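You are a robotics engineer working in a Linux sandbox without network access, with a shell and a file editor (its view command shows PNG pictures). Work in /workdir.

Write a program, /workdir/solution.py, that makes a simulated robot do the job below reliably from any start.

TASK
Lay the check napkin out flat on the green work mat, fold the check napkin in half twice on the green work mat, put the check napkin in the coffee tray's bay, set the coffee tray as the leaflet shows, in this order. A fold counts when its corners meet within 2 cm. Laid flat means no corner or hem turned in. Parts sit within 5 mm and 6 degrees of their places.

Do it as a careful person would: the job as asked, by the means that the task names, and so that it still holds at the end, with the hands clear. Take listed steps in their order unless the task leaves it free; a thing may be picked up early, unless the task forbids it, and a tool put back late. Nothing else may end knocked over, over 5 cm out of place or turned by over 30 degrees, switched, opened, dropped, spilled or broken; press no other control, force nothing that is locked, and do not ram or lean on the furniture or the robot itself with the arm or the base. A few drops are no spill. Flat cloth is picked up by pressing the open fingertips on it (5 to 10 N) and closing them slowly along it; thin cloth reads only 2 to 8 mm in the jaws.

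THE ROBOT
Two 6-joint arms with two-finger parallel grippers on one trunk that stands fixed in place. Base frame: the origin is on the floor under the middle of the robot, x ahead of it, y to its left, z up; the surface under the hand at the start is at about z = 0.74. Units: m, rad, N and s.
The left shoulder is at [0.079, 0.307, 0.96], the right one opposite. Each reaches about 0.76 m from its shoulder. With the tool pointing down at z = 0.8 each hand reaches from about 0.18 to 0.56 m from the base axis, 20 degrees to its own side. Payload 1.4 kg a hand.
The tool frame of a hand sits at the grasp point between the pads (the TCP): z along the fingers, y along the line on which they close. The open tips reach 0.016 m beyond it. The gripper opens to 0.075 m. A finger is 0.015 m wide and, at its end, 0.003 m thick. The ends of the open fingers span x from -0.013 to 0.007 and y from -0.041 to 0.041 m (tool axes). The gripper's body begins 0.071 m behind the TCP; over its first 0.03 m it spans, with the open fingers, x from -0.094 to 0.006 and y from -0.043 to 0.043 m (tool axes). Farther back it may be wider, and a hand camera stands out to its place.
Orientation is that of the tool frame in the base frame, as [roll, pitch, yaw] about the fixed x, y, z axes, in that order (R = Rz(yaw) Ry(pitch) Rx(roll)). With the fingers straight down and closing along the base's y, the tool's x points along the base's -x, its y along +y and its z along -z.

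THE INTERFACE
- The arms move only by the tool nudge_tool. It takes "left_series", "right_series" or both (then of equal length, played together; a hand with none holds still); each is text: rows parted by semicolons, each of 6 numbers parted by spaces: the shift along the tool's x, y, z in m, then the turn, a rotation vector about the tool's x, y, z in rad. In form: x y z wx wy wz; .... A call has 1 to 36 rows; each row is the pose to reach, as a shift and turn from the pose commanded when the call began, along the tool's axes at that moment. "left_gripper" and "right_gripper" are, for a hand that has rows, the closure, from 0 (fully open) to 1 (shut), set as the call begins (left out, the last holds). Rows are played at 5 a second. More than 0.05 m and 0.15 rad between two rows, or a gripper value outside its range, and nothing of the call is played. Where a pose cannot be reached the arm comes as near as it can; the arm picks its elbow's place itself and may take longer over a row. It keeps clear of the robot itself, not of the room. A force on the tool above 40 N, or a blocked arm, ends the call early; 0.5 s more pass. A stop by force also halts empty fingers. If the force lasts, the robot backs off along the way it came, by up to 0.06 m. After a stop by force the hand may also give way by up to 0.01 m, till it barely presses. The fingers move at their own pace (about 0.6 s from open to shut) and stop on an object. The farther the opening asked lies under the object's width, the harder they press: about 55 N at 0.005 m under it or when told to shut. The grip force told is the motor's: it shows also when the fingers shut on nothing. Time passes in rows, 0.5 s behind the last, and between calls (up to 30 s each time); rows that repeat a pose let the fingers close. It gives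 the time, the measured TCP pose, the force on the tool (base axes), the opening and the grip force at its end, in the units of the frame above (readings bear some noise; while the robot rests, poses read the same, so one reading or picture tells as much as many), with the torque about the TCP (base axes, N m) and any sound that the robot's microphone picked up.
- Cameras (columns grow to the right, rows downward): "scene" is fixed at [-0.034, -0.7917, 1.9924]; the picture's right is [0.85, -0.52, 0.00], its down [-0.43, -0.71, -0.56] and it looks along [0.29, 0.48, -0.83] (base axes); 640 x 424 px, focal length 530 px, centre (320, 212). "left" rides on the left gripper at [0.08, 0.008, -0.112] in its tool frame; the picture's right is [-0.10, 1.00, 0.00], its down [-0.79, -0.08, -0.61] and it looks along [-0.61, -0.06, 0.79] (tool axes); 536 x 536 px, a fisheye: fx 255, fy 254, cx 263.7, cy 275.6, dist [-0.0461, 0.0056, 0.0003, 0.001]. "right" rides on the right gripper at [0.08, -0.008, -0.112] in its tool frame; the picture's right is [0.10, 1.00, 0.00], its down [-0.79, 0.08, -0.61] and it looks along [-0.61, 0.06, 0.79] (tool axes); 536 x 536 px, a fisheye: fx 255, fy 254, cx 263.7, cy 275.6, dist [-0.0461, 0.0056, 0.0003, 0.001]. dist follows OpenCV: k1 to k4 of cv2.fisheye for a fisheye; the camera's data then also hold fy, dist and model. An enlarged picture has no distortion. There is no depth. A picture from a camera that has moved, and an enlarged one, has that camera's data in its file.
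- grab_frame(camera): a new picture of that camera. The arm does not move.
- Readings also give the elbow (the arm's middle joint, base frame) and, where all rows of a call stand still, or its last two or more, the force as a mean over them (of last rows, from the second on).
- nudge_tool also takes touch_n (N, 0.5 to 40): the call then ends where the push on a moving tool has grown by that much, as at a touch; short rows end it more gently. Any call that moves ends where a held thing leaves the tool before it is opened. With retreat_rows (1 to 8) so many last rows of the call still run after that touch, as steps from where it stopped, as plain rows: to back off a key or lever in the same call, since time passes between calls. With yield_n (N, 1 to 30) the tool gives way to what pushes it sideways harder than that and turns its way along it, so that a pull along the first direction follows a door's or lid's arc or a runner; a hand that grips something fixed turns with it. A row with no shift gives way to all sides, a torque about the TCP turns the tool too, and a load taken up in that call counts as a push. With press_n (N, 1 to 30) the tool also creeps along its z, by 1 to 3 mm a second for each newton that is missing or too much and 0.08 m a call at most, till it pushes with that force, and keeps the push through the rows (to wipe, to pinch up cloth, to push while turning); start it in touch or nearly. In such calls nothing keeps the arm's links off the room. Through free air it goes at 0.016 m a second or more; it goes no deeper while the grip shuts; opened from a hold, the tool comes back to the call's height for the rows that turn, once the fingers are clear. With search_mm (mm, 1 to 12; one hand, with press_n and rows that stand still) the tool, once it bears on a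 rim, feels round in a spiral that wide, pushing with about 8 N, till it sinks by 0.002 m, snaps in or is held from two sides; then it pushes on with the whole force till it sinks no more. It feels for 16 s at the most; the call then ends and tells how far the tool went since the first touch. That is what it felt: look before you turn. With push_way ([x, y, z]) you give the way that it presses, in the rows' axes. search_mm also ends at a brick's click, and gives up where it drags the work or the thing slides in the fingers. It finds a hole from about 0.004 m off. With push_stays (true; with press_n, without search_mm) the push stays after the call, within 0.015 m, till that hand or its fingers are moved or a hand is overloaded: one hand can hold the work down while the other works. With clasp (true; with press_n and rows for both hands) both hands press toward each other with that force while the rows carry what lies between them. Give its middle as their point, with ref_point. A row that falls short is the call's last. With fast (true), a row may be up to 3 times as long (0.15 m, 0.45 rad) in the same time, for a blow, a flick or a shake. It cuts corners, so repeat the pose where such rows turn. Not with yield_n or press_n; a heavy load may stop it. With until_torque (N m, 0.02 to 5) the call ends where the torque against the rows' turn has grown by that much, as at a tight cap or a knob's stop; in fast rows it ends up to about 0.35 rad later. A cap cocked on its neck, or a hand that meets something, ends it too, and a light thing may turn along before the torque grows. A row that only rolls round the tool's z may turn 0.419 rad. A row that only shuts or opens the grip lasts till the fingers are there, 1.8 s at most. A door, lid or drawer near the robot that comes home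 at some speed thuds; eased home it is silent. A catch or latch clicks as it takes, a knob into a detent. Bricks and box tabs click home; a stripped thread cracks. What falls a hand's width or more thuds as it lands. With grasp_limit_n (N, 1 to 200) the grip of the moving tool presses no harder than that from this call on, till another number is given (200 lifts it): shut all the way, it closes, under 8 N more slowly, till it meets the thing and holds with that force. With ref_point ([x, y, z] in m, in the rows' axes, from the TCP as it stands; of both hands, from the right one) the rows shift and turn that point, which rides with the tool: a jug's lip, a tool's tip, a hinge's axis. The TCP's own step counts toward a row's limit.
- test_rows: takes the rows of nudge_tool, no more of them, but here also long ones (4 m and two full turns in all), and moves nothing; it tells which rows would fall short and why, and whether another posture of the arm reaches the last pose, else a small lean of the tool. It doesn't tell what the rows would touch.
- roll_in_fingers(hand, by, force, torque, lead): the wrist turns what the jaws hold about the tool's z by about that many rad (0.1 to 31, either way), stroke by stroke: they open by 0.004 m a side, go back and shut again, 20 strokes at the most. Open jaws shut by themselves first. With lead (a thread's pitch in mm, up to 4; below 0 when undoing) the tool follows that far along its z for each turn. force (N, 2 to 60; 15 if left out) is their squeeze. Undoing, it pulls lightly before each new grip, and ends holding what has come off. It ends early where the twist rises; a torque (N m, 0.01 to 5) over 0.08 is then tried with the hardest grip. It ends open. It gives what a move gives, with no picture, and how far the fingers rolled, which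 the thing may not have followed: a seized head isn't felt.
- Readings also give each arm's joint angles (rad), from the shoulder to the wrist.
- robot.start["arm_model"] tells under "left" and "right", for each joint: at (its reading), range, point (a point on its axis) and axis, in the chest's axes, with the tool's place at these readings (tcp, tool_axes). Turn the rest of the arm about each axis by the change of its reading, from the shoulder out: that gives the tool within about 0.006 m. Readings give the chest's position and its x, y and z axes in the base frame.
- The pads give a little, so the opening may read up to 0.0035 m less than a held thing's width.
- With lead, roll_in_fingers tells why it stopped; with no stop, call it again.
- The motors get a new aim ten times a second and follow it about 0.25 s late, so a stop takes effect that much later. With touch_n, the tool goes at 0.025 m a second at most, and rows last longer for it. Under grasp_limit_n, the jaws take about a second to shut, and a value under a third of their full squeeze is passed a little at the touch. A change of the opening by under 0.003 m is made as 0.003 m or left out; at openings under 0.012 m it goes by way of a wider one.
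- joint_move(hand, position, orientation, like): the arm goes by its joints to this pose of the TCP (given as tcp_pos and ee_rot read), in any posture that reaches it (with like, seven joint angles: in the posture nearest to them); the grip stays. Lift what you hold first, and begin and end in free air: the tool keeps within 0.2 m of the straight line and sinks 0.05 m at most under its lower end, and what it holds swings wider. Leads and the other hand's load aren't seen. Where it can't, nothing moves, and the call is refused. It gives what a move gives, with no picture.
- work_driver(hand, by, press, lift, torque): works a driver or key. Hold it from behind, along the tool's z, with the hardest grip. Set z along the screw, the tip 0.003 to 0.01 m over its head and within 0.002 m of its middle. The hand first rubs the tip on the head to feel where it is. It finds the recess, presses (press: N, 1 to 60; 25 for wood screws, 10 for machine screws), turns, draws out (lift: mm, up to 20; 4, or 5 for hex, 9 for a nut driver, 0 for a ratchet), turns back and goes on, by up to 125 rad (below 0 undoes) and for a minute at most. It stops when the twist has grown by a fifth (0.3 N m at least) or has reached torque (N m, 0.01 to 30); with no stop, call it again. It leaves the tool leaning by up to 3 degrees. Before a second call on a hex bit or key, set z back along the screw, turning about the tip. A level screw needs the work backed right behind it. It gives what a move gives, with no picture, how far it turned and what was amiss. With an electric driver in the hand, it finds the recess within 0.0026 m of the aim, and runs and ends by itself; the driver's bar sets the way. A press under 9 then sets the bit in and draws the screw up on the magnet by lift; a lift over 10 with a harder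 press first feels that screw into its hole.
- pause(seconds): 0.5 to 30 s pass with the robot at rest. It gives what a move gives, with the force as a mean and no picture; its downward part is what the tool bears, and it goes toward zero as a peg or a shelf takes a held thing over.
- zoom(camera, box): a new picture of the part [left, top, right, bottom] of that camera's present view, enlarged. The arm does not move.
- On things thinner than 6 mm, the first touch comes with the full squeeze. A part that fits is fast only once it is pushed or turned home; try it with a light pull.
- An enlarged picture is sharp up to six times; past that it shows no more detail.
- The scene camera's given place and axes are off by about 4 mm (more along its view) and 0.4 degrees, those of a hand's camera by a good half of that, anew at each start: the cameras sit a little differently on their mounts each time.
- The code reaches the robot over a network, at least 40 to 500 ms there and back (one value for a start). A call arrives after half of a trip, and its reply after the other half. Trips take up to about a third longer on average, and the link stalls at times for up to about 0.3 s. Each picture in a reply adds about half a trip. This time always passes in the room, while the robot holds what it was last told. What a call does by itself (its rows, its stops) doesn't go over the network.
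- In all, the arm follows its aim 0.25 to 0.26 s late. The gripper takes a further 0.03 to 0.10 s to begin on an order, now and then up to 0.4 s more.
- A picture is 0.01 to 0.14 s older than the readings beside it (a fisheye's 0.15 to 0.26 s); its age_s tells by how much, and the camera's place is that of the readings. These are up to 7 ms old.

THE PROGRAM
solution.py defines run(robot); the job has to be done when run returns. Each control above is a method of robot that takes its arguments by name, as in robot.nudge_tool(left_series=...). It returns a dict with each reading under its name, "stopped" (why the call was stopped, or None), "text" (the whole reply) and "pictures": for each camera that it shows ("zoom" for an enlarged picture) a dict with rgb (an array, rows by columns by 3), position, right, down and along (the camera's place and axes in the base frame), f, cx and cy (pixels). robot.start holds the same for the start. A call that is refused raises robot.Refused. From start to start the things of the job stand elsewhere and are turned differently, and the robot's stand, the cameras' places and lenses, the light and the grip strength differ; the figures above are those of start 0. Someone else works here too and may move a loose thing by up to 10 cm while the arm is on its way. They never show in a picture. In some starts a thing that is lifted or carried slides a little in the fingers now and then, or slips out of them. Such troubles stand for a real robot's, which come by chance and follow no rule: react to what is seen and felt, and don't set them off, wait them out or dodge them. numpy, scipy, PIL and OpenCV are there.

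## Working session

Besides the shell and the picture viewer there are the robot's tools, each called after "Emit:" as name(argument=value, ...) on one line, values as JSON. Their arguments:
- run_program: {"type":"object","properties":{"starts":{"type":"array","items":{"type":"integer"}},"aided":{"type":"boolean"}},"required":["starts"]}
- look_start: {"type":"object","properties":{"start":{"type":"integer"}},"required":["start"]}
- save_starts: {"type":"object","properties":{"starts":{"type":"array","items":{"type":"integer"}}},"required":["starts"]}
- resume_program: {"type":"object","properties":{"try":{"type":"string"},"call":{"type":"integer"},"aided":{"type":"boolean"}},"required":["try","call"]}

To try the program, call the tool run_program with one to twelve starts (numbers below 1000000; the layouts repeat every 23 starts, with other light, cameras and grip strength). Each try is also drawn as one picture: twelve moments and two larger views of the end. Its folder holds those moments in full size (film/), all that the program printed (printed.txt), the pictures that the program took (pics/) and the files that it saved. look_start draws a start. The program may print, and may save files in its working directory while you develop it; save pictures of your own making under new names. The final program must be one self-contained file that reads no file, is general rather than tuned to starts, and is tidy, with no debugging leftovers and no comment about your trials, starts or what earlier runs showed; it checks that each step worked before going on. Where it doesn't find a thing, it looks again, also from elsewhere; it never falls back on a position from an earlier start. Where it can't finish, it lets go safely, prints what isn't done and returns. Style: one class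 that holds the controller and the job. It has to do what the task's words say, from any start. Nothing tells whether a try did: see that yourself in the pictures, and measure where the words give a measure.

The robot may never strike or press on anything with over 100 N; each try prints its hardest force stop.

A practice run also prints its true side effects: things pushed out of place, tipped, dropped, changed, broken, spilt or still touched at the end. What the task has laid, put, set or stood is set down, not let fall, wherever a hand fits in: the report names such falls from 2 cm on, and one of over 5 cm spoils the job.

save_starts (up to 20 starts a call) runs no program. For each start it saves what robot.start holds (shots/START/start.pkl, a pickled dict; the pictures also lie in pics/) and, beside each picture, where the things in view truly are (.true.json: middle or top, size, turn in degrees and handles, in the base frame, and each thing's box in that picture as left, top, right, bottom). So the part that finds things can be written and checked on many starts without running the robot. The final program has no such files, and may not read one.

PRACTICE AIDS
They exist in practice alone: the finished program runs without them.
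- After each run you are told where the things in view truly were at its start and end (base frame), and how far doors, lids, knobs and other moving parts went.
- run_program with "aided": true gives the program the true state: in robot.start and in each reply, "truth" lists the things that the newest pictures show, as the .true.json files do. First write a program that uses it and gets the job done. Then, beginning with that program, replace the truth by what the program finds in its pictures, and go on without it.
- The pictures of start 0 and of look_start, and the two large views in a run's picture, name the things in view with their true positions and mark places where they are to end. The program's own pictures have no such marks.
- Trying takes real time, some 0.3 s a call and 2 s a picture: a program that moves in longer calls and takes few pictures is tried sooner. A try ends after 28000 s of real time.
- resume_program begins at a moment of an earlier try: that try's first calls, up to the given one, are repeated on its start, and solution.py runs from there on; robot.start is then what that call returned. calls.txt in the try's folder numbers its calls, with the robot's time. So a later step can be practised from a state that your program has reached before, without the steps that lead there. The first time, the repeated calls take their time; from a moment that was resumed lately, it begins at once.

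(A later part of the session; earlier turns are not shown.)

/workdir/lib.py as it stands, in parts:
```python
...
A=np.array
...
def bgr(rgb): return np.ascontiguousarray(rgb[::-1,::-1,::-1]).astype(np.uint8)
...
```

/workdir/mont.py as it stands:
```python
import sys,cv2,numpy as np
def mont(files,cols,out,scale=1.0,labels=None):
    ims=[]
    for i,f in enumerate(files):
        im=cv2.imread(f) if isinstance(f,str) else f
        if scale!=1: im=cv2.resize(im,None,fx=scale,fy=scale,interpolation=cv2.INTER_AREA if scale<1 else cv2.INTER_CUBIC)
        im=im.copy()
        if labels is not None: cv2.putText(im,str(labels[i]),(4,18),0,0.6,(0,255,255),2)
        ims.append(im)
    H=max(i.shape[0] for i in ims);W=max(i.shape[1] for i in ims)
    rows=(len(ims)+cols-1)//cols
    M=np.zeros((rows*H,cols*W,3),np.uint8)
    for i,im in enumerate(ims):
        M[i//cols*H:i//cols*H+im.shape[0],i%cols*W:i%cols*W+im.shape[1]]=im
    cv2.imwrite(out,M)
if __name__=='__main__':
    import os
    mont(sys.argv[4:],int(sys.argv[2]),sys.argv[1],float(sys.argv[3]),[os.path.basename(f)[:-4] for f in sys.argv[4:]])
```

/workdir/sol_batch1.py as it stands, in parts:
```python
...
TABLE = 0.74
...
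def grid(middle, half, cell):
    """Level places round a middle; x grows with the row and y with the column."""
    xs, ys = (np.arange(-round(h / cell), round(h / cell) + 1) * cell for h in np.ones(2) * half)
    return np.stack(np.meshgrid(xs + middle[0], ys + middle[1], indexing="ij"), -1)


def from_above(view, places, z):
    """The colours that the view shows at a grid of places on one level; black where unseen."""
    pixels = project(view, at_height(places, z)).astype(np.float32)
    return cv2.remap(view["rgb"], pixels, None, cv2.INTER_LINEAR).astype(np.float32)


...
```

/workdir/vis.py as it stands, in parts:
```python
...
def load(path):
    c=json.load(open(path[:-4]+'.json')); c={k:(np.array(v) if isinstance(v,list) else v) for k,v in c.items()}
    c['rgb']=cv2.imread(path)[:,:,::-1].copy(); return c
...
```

Emit:
run_program(starts=[100,101,102,103,104,105,106,107,108,109,110,111])

```text
start 100: the program ran to its end; ended at 922 s after 571 calls; force stops 0; side effects: none; picture: runs/117_start100/film.png
truly, at the start (base frame, m): check napkin middle [0.481, 0.085, 0.763], its own corners [[0.52, 0.213, 0.743], [0.489, 0.096, 0.74], [0.372, -0.01, 0.741], [0.527, 0.076, 0.751]], 20% lying open; green work mat top [0.52, 0.1, 0.74], turned 0.0 degrees; coffee tray's bay top [0.524, -0.193, 0.746], turned -86.0 degrees; coffee tray middle [0.619, -0.186, 0.75], turned -86.0 degrees; blue coffee beaker middle [0.33, 0.41, 0.771], turned -82.0 degrees; blue coffee beaker middle [0.426, 0.339, 0.771], turned -82.0 degrees; cream pourer middle [0.51, 0.351, 0.778], turned -82.0 degrees; small tumbler middle [0.498, 0.435, 0.782], turned -82.0 degrees; small tumbler middle [0.594, 0.364, 0.782], turned -82.0 degrees; yellow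 sugar pot middle [0.414, 0.423, 0.77], turned -82.0 degrees; sugar pot lid middle [0.342, 0.326, 0.759], turned -82.0 degrees; crockery tray middle [0.462, 0.387, 0.746], turned -82.0 degrees
truly, at the end (base frame, m): check napkin middle [0.514, -0.195, 0.749], its own corners [[0.428, -0.129, 0.75], [0.427, -0.121, 0.749], [0.425, -0.122, 0.747], [0.425, -0.13, 0.747]], 26% lying open; green work mat top [0.52, 0.1, 0.74], turned 0.0 degrees; coffee tray's bay top [0.52, -0.191, 0.746], turned -86.0 degrees; coffee tray middle [0.615, -0.183, 0.75], turned -86.0 degrees; blue coffee beaker middle [0.686, -0.253, 0.772], turned 140.0 degrees; blue coffee beaker middle [0.674, -0.103, 0.772], turned 154.0 degrees; cream pourer middle [0.679, -0.178, 0.779], turned -175.0 degrees; small tumbler middle [0.775, -0.247, 0.783], turned 159.0 degrees; small tumbler middle [0.764, -0.096, 0.783], turned 170.0 degrees; yellow sugar pot middle [0.769, -0.17, 0.771], turned 83.0 degrees; sugar pot lid middle [0.768, -0.17, 0.803], turned 169.0 degrees; crockery tray middle [0.462, 0.387, 0.746], turned -82.0 degrees
58 s: the napkin lies 22% open, not neat
99 s: spreading step done: tips
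103 s: the napkin lies 62% open, not neat
154 s: spreading step done: hem
159 s: the napkin lies 100% open, flat
204 s: the napkin lies 51% open, folded once
286 s: the napkin lies 27% open, folded twice
323 s: the napkin lies neatly in the bay
426 s: the tumbler is in its place, far right
535 s: a step failed: the tumbler doesn't go into its place
598 s: the tumbler is in its place, far left
641 s: the pot is in its place, far middle
686 s: the lid is in its place, far middle
734 s: the beaker is in its place, near right
764 s: a step failed: stopped in row 5 (left hand): the held thing left the tool; the commanded pose is now the measured one
811 s: the beaker is in its place, near left
856 s: the pourer is in its place, near middle
The job is done.

start 101: the program ran to its end; ended at 835 s after 454 calls; force stops 0; side effects: none; picture: runs/117_start101/film.png
truly, at the start (base frame, m): check napkin middle [0.48, 0.036, 0.765], its own corners [[0.516, 0.164, 0.743], [0.489, 0.046, 0.74], [0.371, -0.043, 0.748], [0.525, 0.027, 0.747]], 21% lying open; coffee tray's bay top [0.446, -0.169, 0.746], turned -106.0 degrees; coffee tray middle [0.537, -0.196, 0.75], turned -106.0 degrees; blue coffee beaker middle [0.365, 0.445, 0.771], turned -99.0 degrees; blue coffee beaker middle [0.435, 0.348, 0.771], turned -99.0 degrees; cream pourer middle [0.519, 0.334, 0.778], turned -99.0 degrees; small tumbler middle [0.533, 0.418, 0.782], turned -99.0 degrees; small tumbler middle [0.603, 0.32, 0.782], turned -99.0 degrees; yellow sugar pot middle [0.449, 0.432, 0.77], turned -99.0 degrees; sugar pot lid middle [0.351, 0.362, 0.759], turned -99.0 degrees; crockery tray middle [0.484, 0.383, 0.746], turned -99.0 degrees
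truly, at the end (base frame, m): check napkin middle [0.443, -0.176, 0.749], its own corners [[0.397, -0.076, 0.752], [0.399, -0.072, 0.749], [0.398, -0.069, 0.747], [0.397, -0.076, 0.747]], 26% lying open; green work mat top [0.52, 0.05, 0.74], turned 0.0 degrees; coffee tray's bay top [0.448, -0.173, 0.746], turned -108.0 degrees; coffee tray middle [0.538, -0.201, 0.75], turned -108.0 degrees; blue coffee beaker middle [0.577, -0.292, 0.772], turned 101.0 degrees; blue coffee beaker middle [0.623, -0.149, 0.772], turned 107.0 degrees; cream pourer middle [0.6, -0.22, 0.779], turned 137.0 degrees; small tumbler middle [0.663, -0.319, 0.783], turned 124.0 degrees; small tumbler middle [0.709, -0.176, 0.783], turned 124.0 degrees; yellow sugar pot middle [0.686, -0.247, 0.771], turned 49.0 degrees; sugar pot lid middle [0.686, -0.247, 0.803], turned 122.0 degrees; crockery tray middle [0.484, 0.383, 0.746], turned -99.0 degrees
72 s: the napkin lies 23% open, not neat
121 s: spreading step done: tips
126 s: the napkin lies 61% open, not neat
181 s: spreading step done: hem
186 s: the napkin lies 102% open, flat
239 s: the napkin lies 51% open, folded once
325 s: the napkin lies 27% open, folded twice
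364 s: the napkin lies neatly in the bay
459 s: the tumbler is in its place, far right
506 s: the tumbler is in its place, far left
557 s: the pot is in its place, far middle
602 s: the lid is in its place, far middle
657 s: the beaker is in its place, near right
713 s: the beaker is in its place, near left
761 s: the pourer is in its place, near middle
The job is done.

start 102: the program ran to its end; ended at 1077 s after 630 calls; force stops 0; side effects: none; picture: runs/117_start102/film.png
truly, at the start (base frame, m): check napkin middle [0.531, 0.085, 0.763], its own corners [[0.57, 0.213, 0.743], [0.539, 0.096, 0.74], [0.422, -0.01, 0.741], [0.577, 0.076, 0.751]], 20% lying open; coffee tray's bay top [0.458, -0.276, 0.746], turned -84.0 degrees; coffee tray middle [0.552, -0.266, 0.75], turned -84.0 degrees; blue coffee beaker middle [0.413, 0.469, 0.771], turned -95.0 degrees; blue coffee beaker middle [0.49, 0.377, 0.771], turned -95.0 degrees; cream pourer middle [0.575, 0.37, 0.778], turned -95.0 degrees; small tumbler middle [0.582, 0.455, 0.782], turned -95.0 degrees; small tumbler middle [0.659, 0.363, 0.782], turned -95.0 degrees; yellow sugar pot middle [0.497, 0.462, 0.77], turned -95.0 degrees; sugar pot lid middle [0.405, 0.385, 0.759], turned -95.0 degrees; crockery tray middle [0.536, 0.416, 0.746], turned -95.0 degrees
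truly, at the end (base frame, m): check napkin middle [0.312, -0.096, 0.732], its own corners [[0.365, -0.155, 0.748], [0.369, -0.157, 0.745], [0.357, -0.162, 0.758], [0.35, -0.163, 0.747]], 16% lying open; green work mat top [0.57, 0.1, 0.74], turned 0.0 degrees; coffee tray's bay top [0.459, -0.277, 0.746], turned -83.0 degrees; coffee tray middle [0.553, -0.265, 0.75], turned -83.0 degrees; blue coffee beaker middle [0.413, 0.469, 0.771], turned -95.0 degrees; blue coffee beaker middle [0.49, 0.377, 0.771], turned -95.0 degrees; cream pourer middle [0.575, 0.37, 0.778], turned -95.0 degrees; small tumbler middle [0.582, 0.455, 0.782], turned -95.0 degrees; small tumbler middle [0.659, 0.363, 0.782], turned -95.0 degrees; yellow sugar pot middle [0.497, 0.462, 0.77], turned -95.0 degrees; sugar pot lid middle [0.405, 0.385, 0.759], turned -95.0 degrees; crockery tray middle [0.536, 0.416, 0.746], turned -95.0 degrees
62 s: the napkin lies 22% open, not neat
106 s: spreading step done: tips
111 s: the napkin lies 55% open, not neat
159 s: a step failed: stopped in row 3 (left hand): the arm was blocked; the commanded pose is now the measured one
178 s: the napkin lies 92% open, not neat
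193 s: spreading step done: turn
198 s: the napkin lies 82% open, not neat
237 s: spreading step done: tips
242 s: the napkin lies 82% open, not neat
296 s: spreading step done: hem
301 s: the napkin lies 103% open, not neat
314 s: spreading step done: turn
324 s: the napkin lies 98% open, not neat
363 s: spreading step done: sides
369 s: the napkin lies 63% open, not neat
423 s: spreading step done: hem
428 s: the napkin lies 106% open, flat
473 s: the napkin lies 51% open, not neat
525 s: spreading step done: hem
530 s: the napkin lies 103% open, not neat
546 s: spreading step done: turn
554 s: the napkin lies 101% open, flat
598 s: the napkin lies 52% open, folded once
700 s: the napkin lies 29% open, not neat
700 s: a step failed: the napkin is out of reach
738 s: the napkin lies 29% open, not neat
745 s: a step failed: the napkin has moved
787 s: the napkin lies 29% open, not neat
787 s: a step failed: the napkin is out of reach
830 s: the napkin lies 28% open, not neat
830 s: a step failed: the napkin is out of reach
866 s: the napkin lies 29% open, not neat
866 s: a step failed: the napkin is out of reach
906 s: the napkin lies 28% open, not neat
906 s: a step failed: the napkin is out of reach
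948 s: the napkin lies 29% open, not neat
948 s: a step failed: the napkin is out of reach
992 s: the napkin lies 28% open, not neat
992 s: a step failed: the napkin is out of reach
1029 s: the napkin lies 29% open, not neat
1029 s: a step failed: the napkin is out of reach
1041 s: a step failed: the napkin doesn't come out neat
Not done: fold the napkin and put it in the bay; set the coffee tray

start 103: the program ran to its end; ended at 779 s after 480 calls; force stops 0; side effects: none; picture: runs/117_start103/film.png
truly, at the start (base frame, m): check napkin middle [0.481, 0.135, 0.763], its own corners [[0.52, 0.263, 0.743], [0.489, 0.146, 0.74], [0.372, 0.04, 0.741], [0.527, 0.126, 0.751]], 20% lying open; coffee tray's bay top [0.445, -0.223, 0.746], turned -86.0 degrees; coffee tray middle [0.539, -0.217, 0.75], turned -86.0 degrees; blue coffee beaker middle [0.324, 0.537, 0.771], turned -85.0 degrees; blue coffee beaker middle [0.417, 0.46, 0.771], turned -85.0 degrees; cream pourer middle [0.501, 0.468, 0.778], turned -85.0 degrees; small tumbler middle [0.494, 0.552, 0.782], turned -85.0 degrees; small tumbler middle [0.586, 0.475, 0.782], turned -85.0 degrees; yellow sugar pot middle [0.409, 0.544, 0.77], turned -85.0 degrees; sugar pot lid middle [0.332, 0.452, 0.759], turned -85.0 degrees; crockery tray middle [0.455, 0.506, 0.746], turned -85.0 degrees
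truly, at the end (base frame, m): check napkin middle [0.447, -0.225, 0.749], its own corners [[0.369, -0.144, 0.749], [0.369, -0.143, 0.748], [0.364, -0.145, 0.747], [0.365, -0.154, 0.747]], 25% lying open; green work mat top [0.52, 0.15, 0.74], turned 0.0 degrees; coffee tray's bay top [0.452, -0.223, 0.746], turned -86.0 degrees; coffee tray middle [0.546, -0.216, 0.75], turned -86.0 degrees; blue coffee beaker middle [0.616, -0.286, 0.772], turned 103.0 degrees; blue coffee beaker middle [0.606, -0.137, 0.772], turned 130.0 degrees; cream pourer middle [0.61, -0.211, 0.779], turned 159.0 degrees; small tumbler middle [0.706, -0.279, 0.783], turned 148.0 degrees; small tumbler middle [0.695, -0.131, 0.783], turned 150.0 degrees; yellow sugar pot middle [0.702, -0.205, 0.771], turned 137.0 degrees; sugar pot lid middle [0.701, -0.204, 0.803], turned 134.0 degrees; crockery tray middle [0.455, 0.506, 0.746], turned -85.0 degrees
67 s: the napkin lies 22% open, not neat
106 s: spreading step done: tips
111 s: the napkin lies 58% open, not neat
160 s: spreading step done: hem
165 s: the napkin lies 102% open, flat
208 s: the napkin lies 52% open, folded once
290 s: the napkin lies 27% open, folded twice
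325 s: the napkin lies neatly in the bay
387 s: a step failed: the tumbler has moved
434 s: the tumbler is in its place, far right
486 s: the tumbler is in its place, far left
528 s: the pot is in its place, far middle
574 s: the lid is in its place, far middle
613 s: the beaker is in its place, near right
663 s: the beaker is in its place, near left
703 s: the pourer is in its place, near middle
The job is done.

start 104: the program ran to its end; ended at 689 s after 435 calls; force stops 0; side effects: none; picture: runs/117_start104/film.png
truly, at the start (base frame, m): check napkin middle [0.377, 0.035, 0.762], its own corners [[0.417, 0.16, 0.743], [0.388, 0.046, 0.74], [0.271, -0.059, 0.743], [0.425, 0.03, 0.768]], 21% lying open; coffee tray's bay top [0.32, -0.197, 0.746], turned -89.0 degrees; coffee tray middle [0.415, -0.196, 0.75], turned -89.0 degrees; blue coffee beaker middle [0.261, 0.419, 0.771], turned -89.0 degrees; blue coffee beaker middle [0.347, 0.335, 0.771], turned -89.0 degrees; cream pourer middle [0.432, 0.337, 0.778], turned -89.0 degrees; small tumbler middle [0.431, 0.422, 0.782], turned -89.0 degrees; small tumbler middle [0.517, 0.338, 0.782], turned -89.0 degrees; yellow sugar pot middle [0.346, 0.42, 0.77], turned -89.0 degrees; sugar pot lid middle [0.262, 0.334, 0.759], turned -89.0 degrees; crockery tray middle [0.389, 0.379, 0.746], turned -89.0 degrees
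truly, at the end (base frame, m): check napkin middle [0.33, -0.202, 0.749], its own corners [[0.252, -0.123, 0.752], [0.254, -0.117, 0.75], [0.255, -0.115, 0.747], [0.256, -0.124, 0.747]], 25% lying open; green work mat top [0.42, 0.05, 0.74], turned 0.0 degrees; coffee tray's bay top [0.328, -0.197, 0.746], turned -91.0 degrees; coffee tray middle [0.423, -0.199, 0.75], turned -91.0 degrees; blue coffee beaker middle [0.485, -0.275, 0.772], turned 96.0 degrees; blue coffee beaker middle [0.489, -0.125, 0.772], turned 118.0 degrees; cream pourer middle [0.487, -0.201, 0.779], turned 169.0 degrees; small tumbler middle [0.576, -0.278, 0.783], turned 144.0 degrees; small tumbler middle [0.579, -0.127, 0.783], turned 107.0 degrees; yellow sugar pot middle [0.578, -0.202, 0.771], turned 70.0 degrees; sugar pot lid middle [0.578, -0.201, 0.803], turned -150.0 degrees; crockery tray middle [0.389, 0.379, 0.746], turned -89.0 degrees
53 s: the napkin lies 22% open, not neat
92 s: spreading step done: tips
96 s: the napkin lies 56% open, not neat
142 s: spreading step done: hem
146 s: the napkin lies 100% open, flat
181 s: the napkin lies 52% open, folded once
256 s: the napkin lies 27% open, folded twice
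293 s: the napkin lies neatly in the bay
369 s: the tumbler is in its place, far right
407 s: the tumbler is in its place, far left
447 s: the pot is in its place, far middle
497 s: the lid is in its place, far middle
542 s: the beaker is in its place, near right
582 s: the beaker is in its place, near left
625 s: the pourer is in its place, near middle
The job is done.

start 105: the program ran to its end; ended at 740 s after 453 calls; force stops 0; side effects: none; picture: runs/117_start105/film.png
truly, at the start (base frame, m): check napkin middle [0.481, 0.085, 0.763], its own corners [[0.52, 0.213, 0.743], [0.489, 0.096, 0.74], [0.372, -0.01, 0.741], [0.527, 0.076, 0.751]], 20% lying open; coffee tray's bay top [0.503, -0.204, 0.746], turned -75.0 degrees; coffee tray middle [0.595, -0.18, 0.75], turned -75.0 degrees; blue coffee beaker middle [0.335, 0.416, 0.771], turned -77.0 degrees; blue coffee beaker middle [0.437, 0.352, 0.771], turned -77.0 degrees; cream pourer middle [0.52, 0.37, 0.778], turned -77.0 degrees; small tumbler middle [0.501, 0.453, 0.782], turned -77.0 degrees; small tumbler middle [0.603, 0.389, 0.782], turned -77.0 degrees; yellow sugar pot middle [0.418, 0.435, 0.77], turned -77.0 degrees; sugar pot lid middle [0.354, 0.333, 0.759], turned -77.0 degrees; crockery tray middle [0.469, 0.402, 0.746], turned -77.0 degrees
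truly, at the end (base frame, m): check napkin middle [0.492, -0.206, 0.749], its own corners [[0.395, -0.16, 0.753], [0.398, -0.153, 0.757], [0.391, -0.151, 0.747], [0.394, -0.158, 0.747]], 26% lying open; green work mat top [0.52, 0.1, 0.74], turned 0.0 degrees; coffee tray's bay top [0.498, -0.202, 0.746], turned -73.0 degrees; coffee tray middle [0.589, -0.175, 0.75], turned -73.0 degrees; blue coffee beaker middle [0.672, -0.228, 0.772], turned 157.0 degrees; blue coffee beaker middle [0.629, -0.084, 0.772], turned 174.0 degrees; cream pourer middle [0.651, -0.156, 0.779], turned -171.0 degrees; small tumbler middle [0.715, -0.059, 0.783], turned 160.0 degrees; small tumbler middle [0.758, -0.201, 0.783], turned -177.0 degrees; yellow sugar pot middle [0.736, -0.129, 0.771], turned 92.0 degrees; sugar pot lid middle [0.736, -0.13, 0.803], turned -174.0 degrees; crockery tray middle [0.469, 0.402, 0.746], turned -77.0 degrees
60 s: the napkin lies 22% open, not neat
99 s: spreading step done: tips
104 s: the napkin lies 58% open, not neat
153 s: spreading step done: hem
158 s: the napkin lies 101% open, flat
197 s: the napkin lies 52% open, folded once
288 s: the napkin lies 27% open, folded twice
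323 s: the napkin lies neatly in the bay
402 s: the tumbler is in its place, far right
446 s: the tumbler is in its place, far left
486 s: the pot is in its place, far middle
550 s: the lid is in its place, far middle
589 s: the beaker is in its place, near right
630 s: the beaker is in its place, near left
673 s: the pourer is in its place, near middle
The job is done.

start 106: the program ran to its end; ended at 828 s after 433 calls; force stops 0; side effects: none; picture: runs/117_start106/film.png
truly, at the start (base frame, m): check napkin middle [0.531, 0.035, 0.763], its own corners [[0.57, 0.163, 0.743], [0.539, 0.046, 0.74], [0.422, -0.06, 0.741], [0.577, 0.026, 0.751]], 20% lying open; coffee tray's bay top [0.512, -0.258, 0.746], turned -87.0 degrees; coffee tray middle [0.607, -0.253, 0.75], turned -87.0 degrees; blue coffee beaker middle [0.39, 0.456, 0.771], turned -92.0 degrees; blue coffee beaker middle [0.471, 0.367, 0.771], turned -92.0 degrees; cream pourer middle [0.556, 0.364, 0.778], turned -92.0 degrees; small tumbler middle [0.559, 0.449, 0.782], turned -92.0 degrees; small tumbler middle [0.641, 0.36, 0.782], turned -92.0 degrees; yellow sugar pot middle [0.475, 0.452, 0.77], turned -92.0 degrees; sugar pot lid middle [0.386, 0.371, 0.759], turned -92.0 degrees; crockery tray middle [0.515, 0.408, 0.746], turned -92.0 degrees
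truly, at the end (base frame, m): check napkin middle [0.506, -0.262, 0.749], its own corners [[0.431, -0.188, 0.756], [0.429, -0.189, 0.749], [0.423, -0.177, 0.748], [0.424, -0.183, 0.747]], 26% lying open; green work mat top [0.57, 0.05, 0.74], turned 0.0 degrees; coffee tray's bay top [0.501, -0.259, 0.746], turned -90.0 degrees; coffee tray middle [0.596, -0.259, 0.75], turned -90.0 degrees; blue coffee beaker middle [0.661, -0.333, 0.772], turned 131.0 degrees; blue coffee beaker middle [0.661, -0.183, 0.772], turned 138.0 degrees; cream pourer middle [0.661, -0.258, 0.779], turned 154.0 degrees; small tumbler middle [0.751, -0.183, 0.783], turned 144.0 degrees; small tumbler middle [0.751, -0.333, 0.783], turned 141.0 degrees; yellow sugar pot middle [0.751, -0.258, 0.771], turned 144.0 degrees; sugar pot lid middle [0.75, -0.258, 0.803], turned 151.0 degrees; crockery tray middle [0.515, 0.408, 0.746], turned -92.0 degrees
70 s: the napkin lies 21% open, not neat
116 s: spreading step done: tips
121 s: the napkin lies 62% open, not neat
177 s: spreading step done: hem
182 s: the napkin lies 103% open, flat
234 s: the napkin lies 52% open, folded once
323 s: the napkin lies 27% open, folded twice
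366 s: the napkin lies neatly in the bay
457 s: the tumbler is in its place, far right
505 s: the tumbler is in its place, far left
560 s: the pot is in its place, far middle
609 s: the lid is in its place, far middle
660 s: the beaker is in its place, near right
711 s: the beaker is in its place, near left
760 s: the pourer is in its place, near middle
The job is done.

start 107: the program ran to its end; ended at 963 s after 607 calls; force stops 0; side effects: none; picture: runs/117_start107/film.png
truly, at the start (base frame, m): check napkin middle [0.48, 0.036, 0.766], its own corners [[0.518, 0.162, 0.743], [0.489, 0.046, 0.74], [0.376, -0.054, 0.741], [0.523, 0.02, 0.746]], 20% lying open; coffee tray's bay top [0.532, -0.157, 0.746], turned -91.0 degrees; coffee tray middle [0.627, -0.158, 0.75], turned -91.0 degrees; blue coffee beaker middle [0.339, 0.444, 0.771], turned -90.0 degrees; blue coffee beaker middle [0.423, 0.359, 0.771], turned -90.0 degrees; cream pourer middle [0.508, 0.358, 0.778], turned -90.0 degrees; small tumbler middle [0.509, 0.443, 0.782], turned -90.0 degrees; small tumbler middle [0.593, 0.357, 0.782], turned -90.0 degrees; yellow sugar pot middle [0.424, 0.444, 0.77], turned -90.0 degrees; sugar pot lid middle [0.338, 0.359, 0.759], turned -90.0 degrees; crockery tray middle [0.466, 0.401, 0.746], turned -90.0 degrees
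truly, at the end (base frame, m): check napkin middle [0.366, 0.041, 0.752], its own corners [[0.213, -0.025, 0.727], [0.481, 0.022, 0.742], [0.339, 0.224, 0.741], [0.495, -0.013, 0.75]], 32% lying open; green work mat top [0.52, 0.05, 0.74], turned 0.0 degrees; coffee tray's bay top [0.519, -0.147, 0.746], turned -89.0 degrees; coffee tray middle [0.614, -0.145, 0.75], turned -89.0 degrees; blue coffee beaker middle [0.339, 0.444, 0.771], turned -90.0 degrees; blue coffee beaker middle [0.423, 0.359, 0.771], turned -90.0 degrees; cream pourer middle [0.508, 0.358, 0.778], turned -90.0 degrees; small tumbler middle [0.509, 0.443, 0.782], turned -90.0 degrees; small tumbler middle [0.593, 0.357, 0.782], turned -90.0 degrees; yellow sugar pot middle [0.424, 0.444, 0.77], turned -90.0 degrees; sugar pot lid middle [0.338, 0.359, 0.759], turned -90.0 degrees; crockery tray middle [0.466, 0.401, 0.746], turned -90.0 degrees
64 s: the napkin lies 24% open, not neat
102 s: spreading step done: tips
107 s: the napkin lies 56% open, not neat
118 s: spreading step done: turn
123 s: the napkin lies 58% open, not neat
171 s: spreading step done: hem
176 s: the napkin lies 73% open, not neat
188 s: spreading step done: turn
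193 s: the napkin lies 58% open, not neat
231 s: spreading step done: tips
237 s: the napkin lies 43% open, not neat
285 s: spreading step done: hem
290 s: the napkin lies 72% open, not neat
302 s: spreading step done: turn
307 s: the napkin lies 72% open, not neat
354 s: spreading step done: hem
359 s: the napkin lies 92% open, not neat
372 s: spreading step done: turn
378 s: the napkin lies 94% open, not neat
410 s: spreading step done: sides
416 s: the napkin lies 59% open, not neat
461 s: spreading step done: hem
466 s: the napkin lies 101% open, flat
508 s: the napkin lies 51% open, not neat
554 s: spreading step done: hem
559 s: the napkin lies 46% open, not neat
606 s: spreading step done: hem
611 s: the napkin lies 100% open, not neat
624 s: spreading step done: turn
629 s: the napkin lies 88% open, not neat
661 s: spreading step done: sides
667 s: the napkin lies 62% open, not neat
712 s: spreading step done: hem
717 s: the napkin lies 100% open, not neat
749 s: spreading step done: sides
755 s: the napkin lies 54% open, not neat
802 s: spreading step done: hem
806 s: the napkin lies 90% open, not neat
836 s: spreading step done: sides
841 s: the napkin lies 67% open, not neat
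886 s: spreading step done: hem
891 s: the napkin lies 92% open, not neat
925 s: spreading step done: tips
925 s: a step failed: the napkin doesn't come out neat
Not done: fold the napkin and put it in the bay; set the coffee tray

start 108: the program ran to its end; ended at 858 s after 449 calls; force stops 0; side effects: none; picture: runs/117_start108/film.png
truly, at the start (base frame, m): check napkin middle [0.477, 0.085, 0.762], its own corners [[0.518, 0.211, 0.743], [0.489, 0.096, 0.74], [0.371, -0.001, 0.744], [0.523, 0.08, 0.769]], 20% lying open; coffee tray's bay top [0.459, -0.135, 0.746], turned -91.0 degrees; coffee tray middle [0.554, -0.137, 0.75], turned -91.0 degrees; blue coffee beaker middle [0.366, 0.507, 0.771], turned -98.0 degrees; blue coffee beaker middle [0.438, 0.411, 0.771], turned -98.0 degrees; cream pourer middle [0.522, 0.399, 0.778], turned -98.0 degrees; small tumbler middle [0.534, 0.484, 0.782], turned -98.0 degrees; small tumbler middle [0.607, 0.388, 0.782], turned -98.0 degrees; yellow sugar pot middle [0.45, 0.495, 0.77], turned -98.0 degrees; sugar pot lid middle [0.354, 0.423, 0.759], turned -98.0 degrees; crockery tray middle [0.486, 0.447, 0.746], turned -98.0 degrees
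truly, at the end (base frame, m): check napkin middle [0.453, -0.139, 0.749], its own corners [[0.376, -0.065, 0.75], [0.373, -0.059, 0.75], [0.372, -0.058, 0.749], [0.372, -0.063, 0.747]], 25% lying open; green work mat top [0.52, 0.1, 0.74], turned 0.0 degrees; coffee tray's bay top [0.457, -0.139, 0.746], turned -91.0 degrees; coffee tray middle [0.552, -0.141, 0.75], turned -91.0 degrees; blue coffee beaker middle [0.616, -0.216, 0.772], turned 112.0 degrees; blue coffee beaker middle [0.619, -0.066, 0.772], turned 127.0 degrees; cream pourer middle [0.616, -0.142, 0.779], turned 150.0 degrees; small tumbler middle [0.709, -0.067, 0.783], turned 130.0 degrees; small tumbler middle [0.706, -0.217, 0.783], turned 148.0 degrees; yellow sugar pot middle [0.706, -0.142, 0.771], turned 128.0 degrees; sugar pot lid middle [0.707, -0.142, 0.803], turned 122.0 degrees; crockery tray middle [0.486, 0.447, 0.746], turned -98.0 degrees
90 s: the napkin lies 30% open, not neat
131 s: spreading step done: tips
138 s: the napkin lies 54% open, not neat
198 s: spreading step done: hem
203 s: the napkin lies 102% open, flat
254 s: the napkin lies 52% open, folded once
347 s: the napkin lies 27% open, folded twice
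386 s: the napkin lies neatly in the bay
482 s: the tumbler is in its place, far right
530 s: the tumbler is in its place, far left
580 s: the pot is in its place, far middle
629 s: the lid is in its place, far middle
680 s: the beaker is in its place, near right
733 s: the beaker is in its place, near left
788 s: the pourer is in its place, near middle
The job is done.

start 109: the program ran to its end; ended at 734 s after 484 calls; force stops 0; side effects: none; picture: runs/117_start109/film.png
truly, at the start (base frame, m): check napkin middle [0.47, -0.014, 0.759], its own corners [[0.5, 0.118, 0.741], [0.49, -0.004, 0.74], [0.372, -0.095, 0.749], [0.499, -0.02, 0.778]], 22% lying open; coffee tray's bay top [0.519, -0.213, 0.746], turned -89.0 degrees; coffee tray middle [0.614, -0.212, 0.75], turned -89.0 degrees; blue coffee beaker middle [0.322, 0.309, 0.771], turned -86.0 degrees; blue coffee beaker middle [0.412, 0.23, 0.771], turned -86.0 degrees; cream pourer middle [0.497, 0.235, 0.778], turned -86.0 degrees; small tumbler middle [0.491, 0.32, 0.782], turned -86.0 degrees; small tumbler middle [0.581, 0.24, 0.782], turned -86.0 degrees; yellow sugar pot middle [0.407, 0.315, 0.77], turned -86.0 degrees; sugar pot lid middle [0.327, 0.225, 0.759], turned -86.0 degrees; crockery tray middle [0.452, 0.275, 0.746], turned -86.0 degrees
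truly, at the end (base frame, m): check napkin middle [0.525, -0.211, 0.749], its own corners [[0.451, -0.135, 0.756], [0.457, -0.125, 0.756], [0.446, -0.128, 0.747], [0.446, -0.131, 0.747]], 26% lying open; green work mat top [0.52, 0.0, 0.74], turned 0.0 degrees; coffee tray's bay top [0.519, -0.211, 0.746], turned -88.0 degrees; coffee tray middle [0.614, -0.208, 0.75], turned -88.0 degrees; blue coffee beaker middle [0.681, -0.282, 0.772], turned 147.0 degrees; blue coffee beaker middle [0.677, -0.13, 0.772], turned 147.0 degrees; cream pourer middle [0.679, -0.205, 0.779], turned 112.0 degrees; small tumbler middle [0.772, -0.278, 0.783], turned 135.0 degrees; small tumbler middle [0.768, -0.128, 0.783], turned 153.0 degrees; yellow sugar pot middle [0.77, -0.203, 0.771], turned 90.0 degrees; sugar pot lid middle [0.771, -0.203, 0.803], turned -171.0 degrees; crockery tray middle [0.452, 0.275, 0.746], turned -86.0 degrees
61 s: the napkin lies 25% open, not neat
100 s: spreading step done: tips
105 s: the napkin lies 59% open, not neat
152 s: spreading step done: hem
157 s: the napkin lies 101% open, flat
198 s: the napkin lies 52% open, folded once
274 s: the napkin lies 26% open, folded twice
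308 s: the napkin lies neatly in the bay
390 s: the tumbler is in its place, far right
428 s: the tumbler is in its place, far left
469 s: the pot is in its place, far middle
512 s: the lid is in its place, far middle
583 s: the beaker is in its place, near right
622 s: the beaker is in its place, near left
662 s: the pourer is in its place, near middle
The job is done.

start 110: the program ran to its end; ended at 954 s after 639 calls; force stops 1, the hardest at 40 N; side effects: none; picture: runs/117_start110/film.png
truly, at the start (base frame, m): check napkin middle [0.531, -0.015, 0.763], its own corners [[0.57, 0.113, 0.743], [0.539, -0.004, 0.74], [0.422, -0.11, 0.741], [0.577, -0.024, 0.751]], 20% lying open; coffee tray's bay top [0.478, -0.317, 0.746], turned -90.0 degrees; coffee tray middle [0.573, -0.318, 0.75], turned -90.0 degrees; blue coffee beaker middle [0.378, 0.388, 0.771], turned -88.0 degrees; blue coffee beaker middle [0.466, 0.306, 0.771], turned -88.0 degrees; cream pourer middle [0.55, 0.309, 0.778], turned -88.0 degrees; small tumbler middle [0.547, 0.394, 0.782], turned -88.0 degrees; small tumbler middle [0.635, 0.312, 0.782], turned -88.0 degrees; yellow sugar pot middle [0.463, 0.391, 0.77], turned -88.0 degrees; sugar pot lid middle [0.381, 0.303, 0.759], turned -88.0 degrees; crockery tray middle [0.506, 0.35, 0.746], turned -88.0 degrees
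truly, at the end (base frame, m): check napkin middle [0.472, -0.316, 0.75], its own corners [[0.394, -0.232, 0.749], [0.396, -0.247, 0.751], [0.396, -0.23, 0.751], [0.395, -0.237, 0.749]], 24% lying open; green work mat top [0.57, 0.0, 0.74], turned 0.0 degrees; coffee tray's bay top [0.477, -0.319, 0.746], turned -93.0 degrees; coffee tray middle [0.572, -0.324, 0.75], turned -93.0 degrees; blue coffee beaker middle [0.633, -0.402, 0.772], turned 135.0 degrees; blue coffee beaker middle [0.642, -0.252, 0.772], turned 140.0 degrees; cream pourer middle [0.638, -0.327, 0.779], turned 156.0 degrees; small tumbler middle [0.732, -0.259, 0.783], turned 142.0 degrees; small tumbler middle [0.723, -0.408, 0.783], turned 131.0 degrees; yellow sugar pot middle [0.727, -0.332, 0.771], turned 74.0 degrees; sugar pot lid middle [0.726, -0.333, 0.803], turned 156.0 degrees; crockery tray middle [0.507, 0.35, 0.746], turned -88.0 degrees
55 s: the napkin lies 21% open, not neat
95 s: spreading step done: tips
100 s: the napkin lies 61% open, not neat
146 s: spreading step done: hem
150 s: the napkin lies 101% open, not neat
164 s: spreading step done: turn
171 s: the napkin lies 98% open, not neat
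201 s: spreading step done: sides
206 s: the napkin lies 63% open, not neat
251 s: spreading step done: hem
256 s: the napkin lies 103% open, flat
296 s: the napkin lies 52% open, folded once
313 s: a step failed: stopped in row 4 (right hand): the force on the tool passed its limit at 40 N (the readings are from after the stop); the commanded pose is now the measured one
335 s: the napkin lies 52% open, folded once
410 s: the napkin lies 26% open, folded twice
444 s: the napkin lies neatly in the bay
521 s: the tumbler is in its place, far right
558 s: the tumbler is in its place, far left
602 s: the pot is in its place, far middle
642 s: the lid is in its place, far middle
705 s: the beaker is in its place, near right
814 s: a step failed: the beaker doesn't go into its place
857 s: the beaker is in its place, near left
898 s: the pourer is in its place, near middle
The job is done.

start 111: the program ran to its end; ended at 1159 s after 673 calls; force stops 0; side effects: none; picture: runs/117_start111/film.png
truly, at the start (base frame, m): check napkin middle [0.481, 0.035, 0.763], its own corners [[0.52, 0.163, 0.743], [0.489, 0.046, 0.74], [0.372, -0.06, 0.741], [0.527, 0.026, 0.751]], 20% lying open; green work mat top [0.52, 0.05, 0.74], turned 0.0 degrees; coffee tray's bay top [0.449, -0.318, 0.746], turned -87.0 degrees; coffee tray middle [0.544, -0.313, 0.75], turned -87.0 degrees; blue coffee beaker middle [0.341, 0.409, 0.771], turned -86.0 degrees; blue coffee beaker middle [0.431, 0.329, 0.771], turned -86.0 degrees; cream pourer middle [0.516, 0.335, 0.778], turned -86.0 degrees; small tumbler middle [0.511, 0.42, 0.782], turned -86.0 degrees; small tumbler middle [0.601, 0.34, 0.782], turned -86.0 degrees; yellow sugar pot middle [0.426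, 0.414, 0.77], turned -86.0 degrees; sugar pot lid middle [0.347, 0.324, 0.759], turned -86.0 degrees; crockery tray middle [0.471, 0.375, 0.746], turned -86.0 degrees
truly, at the end (base frame, m): check napkin middle [0.373, -0.001, 0.743], its own corners [[0.401, -0.168, 0.746], [0.489, -0.16, 0.751], [0.484, 0.164, 0.75], [0.402, 0.151, 0.741]], 62% lying open; green work mat top [0.52, 0.05, 0.74], turned 0.0 degrees; coffee tray's bay top [0.446, -0.318, 0.746], turned -86.0 degrees; coffee tray middle [0.541, -0.311, 0.75], turned -86.0 degrees; blue coffee beaker middle [0.341, 0.409, 0.771], turned -86.0 degrees; blue coffee beaker middle [0.431, 0.329, 0.771], turned -86.0 degrees; cream pourer middle [0.516, 0.335, 0.778], turned -86.0 degrees; small tumbler middle [0.511, 0.42, 0.782], turned -86.0 degrees; small tumbler middle [0.601, 0.34, 0.782], turned -86.0 degrees; yellow sugar pot middle [0.426, 0.414, 0.77], turned -86.0 degrees; sugar pot lid middle [0.347, 0.324, 0.759], turned -86.0 degrees; crockery tray middle [0.471, 0.375, 0.746], turned -86.0 degrees
67 s: the napkin lies 21% open, not neat
117 s: spreading step done: tips
122 s: the napkin lies 58% open, not neat
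178 s: spreading step done: hem
183 s: the napkin lies 102% open, flat
233 s: the napkin lies 51% open, not neat
288 s: spreading step done: hem
293 s: the napkin lies 102% open, flat
343 s: the napkin lies 52% open, not neat
397 s: spreading step done: hem
402 s: the napkin lies 40% open, not neat
465 s: spreading step done: hem
474 s: the napkin lies 52% open, not neat
512 s: spreading step done: tips
516 s: the napkin lies 42% open, not neat
557 s: spreading step done: tips
564 s: the napkin lies 63% open, not neat
601 s: spreading step done: tips
607 s: the napkin lies 74% open, not neat
644 s: spreading step done: tips
649 s: the napkin lies 48% open, not neat
686 s: spreading step done: tips
691 s: the napkin lies 38% open, not neat
732 s: spreading step done: tips
737 s: the napkin lies 66% open, not neat
763 s: a step failed: a pinch came up empty
782 s: the napkin lies 66% open, not neat
795 s: spreading step done: turn
800 s: the napkin lies 66% open, not neat
836 s: spreading step done: tips
843 s: the napkin lies 34% open, not neat
887 s: spreading step done: tips
893 s: the napkin lies 78% open, not neat
946 s: spreading step done: hem
951 s: the napkin lies 98% open, not neat
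965 s: spreading step done: turn
974 s: the napkin lies 96% open, not neat
1012 s: spreading step done: sides
1018 s: the napkin lies 64% open, not neat
1074 s: spreading step done: hem
1079 s: the napkin lies 101% open, not neat
1118 s: spreading step done: sides
1118 s: a step failed: the napkin doesn't come out neat
Not done: fold the napkin and put it in the bay; set the coffee tray
```

```bash
cd /workdir; cat > tv.py <<'EOF'
# top views of a clean run at each napkin look: python3 tv.py 117_start102[:from-to] ...
import sys,re,os
from lib import *
def rawview(d,n,cam):
    J=json.load(open(f'{d}/pics/{n:03d}_{cam}.json')); v={k:(A(x) if isinstance(x,list) else x) for k,x in J.items()}
    v['rgb']=cv2.imread(f'{d}/pics/{n:03d}_{cam}.png')[...,::-1].copy(); v['axes']=A([J[a] for a in('right','down','along')]); v['camera']=cam; return v
def pics(d):
    T={int(l.split()[0]):float(l.split()[1]) for l in open(d+'/calls.txt')}; T[0]=0
    return [(T[int(os.path.basename(f)[:3])],int(os.path.basename(f)[:3]),os.path.basename(f)[4:-4]) for f in sorted(glob.glob(d+'/pics/*.png'))]
def looks(d):
    P=pics(d); L=open(d+'/printed.txt').read().split('\n'); out=[]
    for i,l in enumerate(L):
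        m=re.match(r'(\d+) s: the napkin lies (\d+)% open, (.*)',l)
        if m:
            t,n,c=min(P,key=lambda p:abs(p[0]-float(m[1])-.3)); nxt=L[i+1].split(': ')[-1][:14] if 'lies' not in L[i+1] else m[3]
            out.append((t,n,c,m[2],nxt))
    return out
if __name__=='__main__':
    ims=[];names=[]
    for a in sys.argv[1:]:
        a,_,r=a.partition(':'); lo,hi=map(float,(r or '0-9999').split('-')); d='runs/'+a
        for t,n,c,area,nxt in looks(d):
            if lo<=t<=hi:
                ims.append(bgr(from_above(rawview(d,n,c),grid((.44,-.02),.26,.0017),TABLE))); names.append('%s %d %s%% %s'%(a[-3:],t,area,nxt))
    mont(ims,5 if len(ims)<21 else 6,'v/a.png',1 if len(ims)<21 else .85,names)
EOF
python3 tv.py 117_start102; cp v/a.png v/b.png; python3 tv.py 117_start107; cp v/a.png v/c.png; python3 tv.py 117_start111
```

```text
Traceback (most recent call last):
  File "/workdir/tv.py", line 22, in <module>
    for t,n,c,area,nxt in looks(d):
                          ~~~~~^^^
  File "/workdir/tv.py", line 11, in looks
    P=pics(d); L=open(d+'/printed.txt').read().split('\n'); out=[]
  File "/workdir/tv.py", line 9, in pics
    return [(T[int(os.path.basename(f)[:3])],int(os.path.basename(f)[:3]),os.path.basename(f)[4:-4]) for f in sorted(glob.glob(d+'/pics/*.png'))]
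             ~^^^^^^^^^^^^^^^^^^^^^^^^^^^^^^
KeyError: 633
Traceback (most recent call last):
  File "/workdir/tv.py", line 22, in <module>
    for t,n,c,area,nxt in looks(d):
                          ~~~~~^^^
  File "/workdir/tv.py", line 11, in looks
    P=pics(d); L=open(d+'/printed.txt').read().split('\n'); out=[]
  File "/workdir/tv.py", line 9, in pics
    return [(T[int(os.path.basename(f)[:3])],int(os.path.basename(f)[:3]),os.path.basename(f)[4:-4]) for f in sorted(glob.glob(d+'/pics/*.png'))]
             ~^^^^^^^^^^^^^^^^^^^^^^^^^^^^^^
KeyError: 619
Traceback (most recent call last):
  File "/workdir/tv.py", line 22, in <module>
    for t,n,c,area,nxt in looks(d):
                          ~~~~~^^^
  File "/workdir/tv.py", line 11, in looks
    P=pics(d); L=open(d+'/printed.txt').read().split('\n'); out=[]
  File "/workdir/tv.py", line 9, in pics
    return [(T[int(os.path.basename(f)[:3])],int(os.path.basename(f)[:3]),os.path.basename(f)[4:-4]) for f in sorted(glob.glob(d+'/pics/*.png'))]
             ~^^^^^^^^^^^^^^^^^^^^^^^^^^^^^^
KeyError: 686
```

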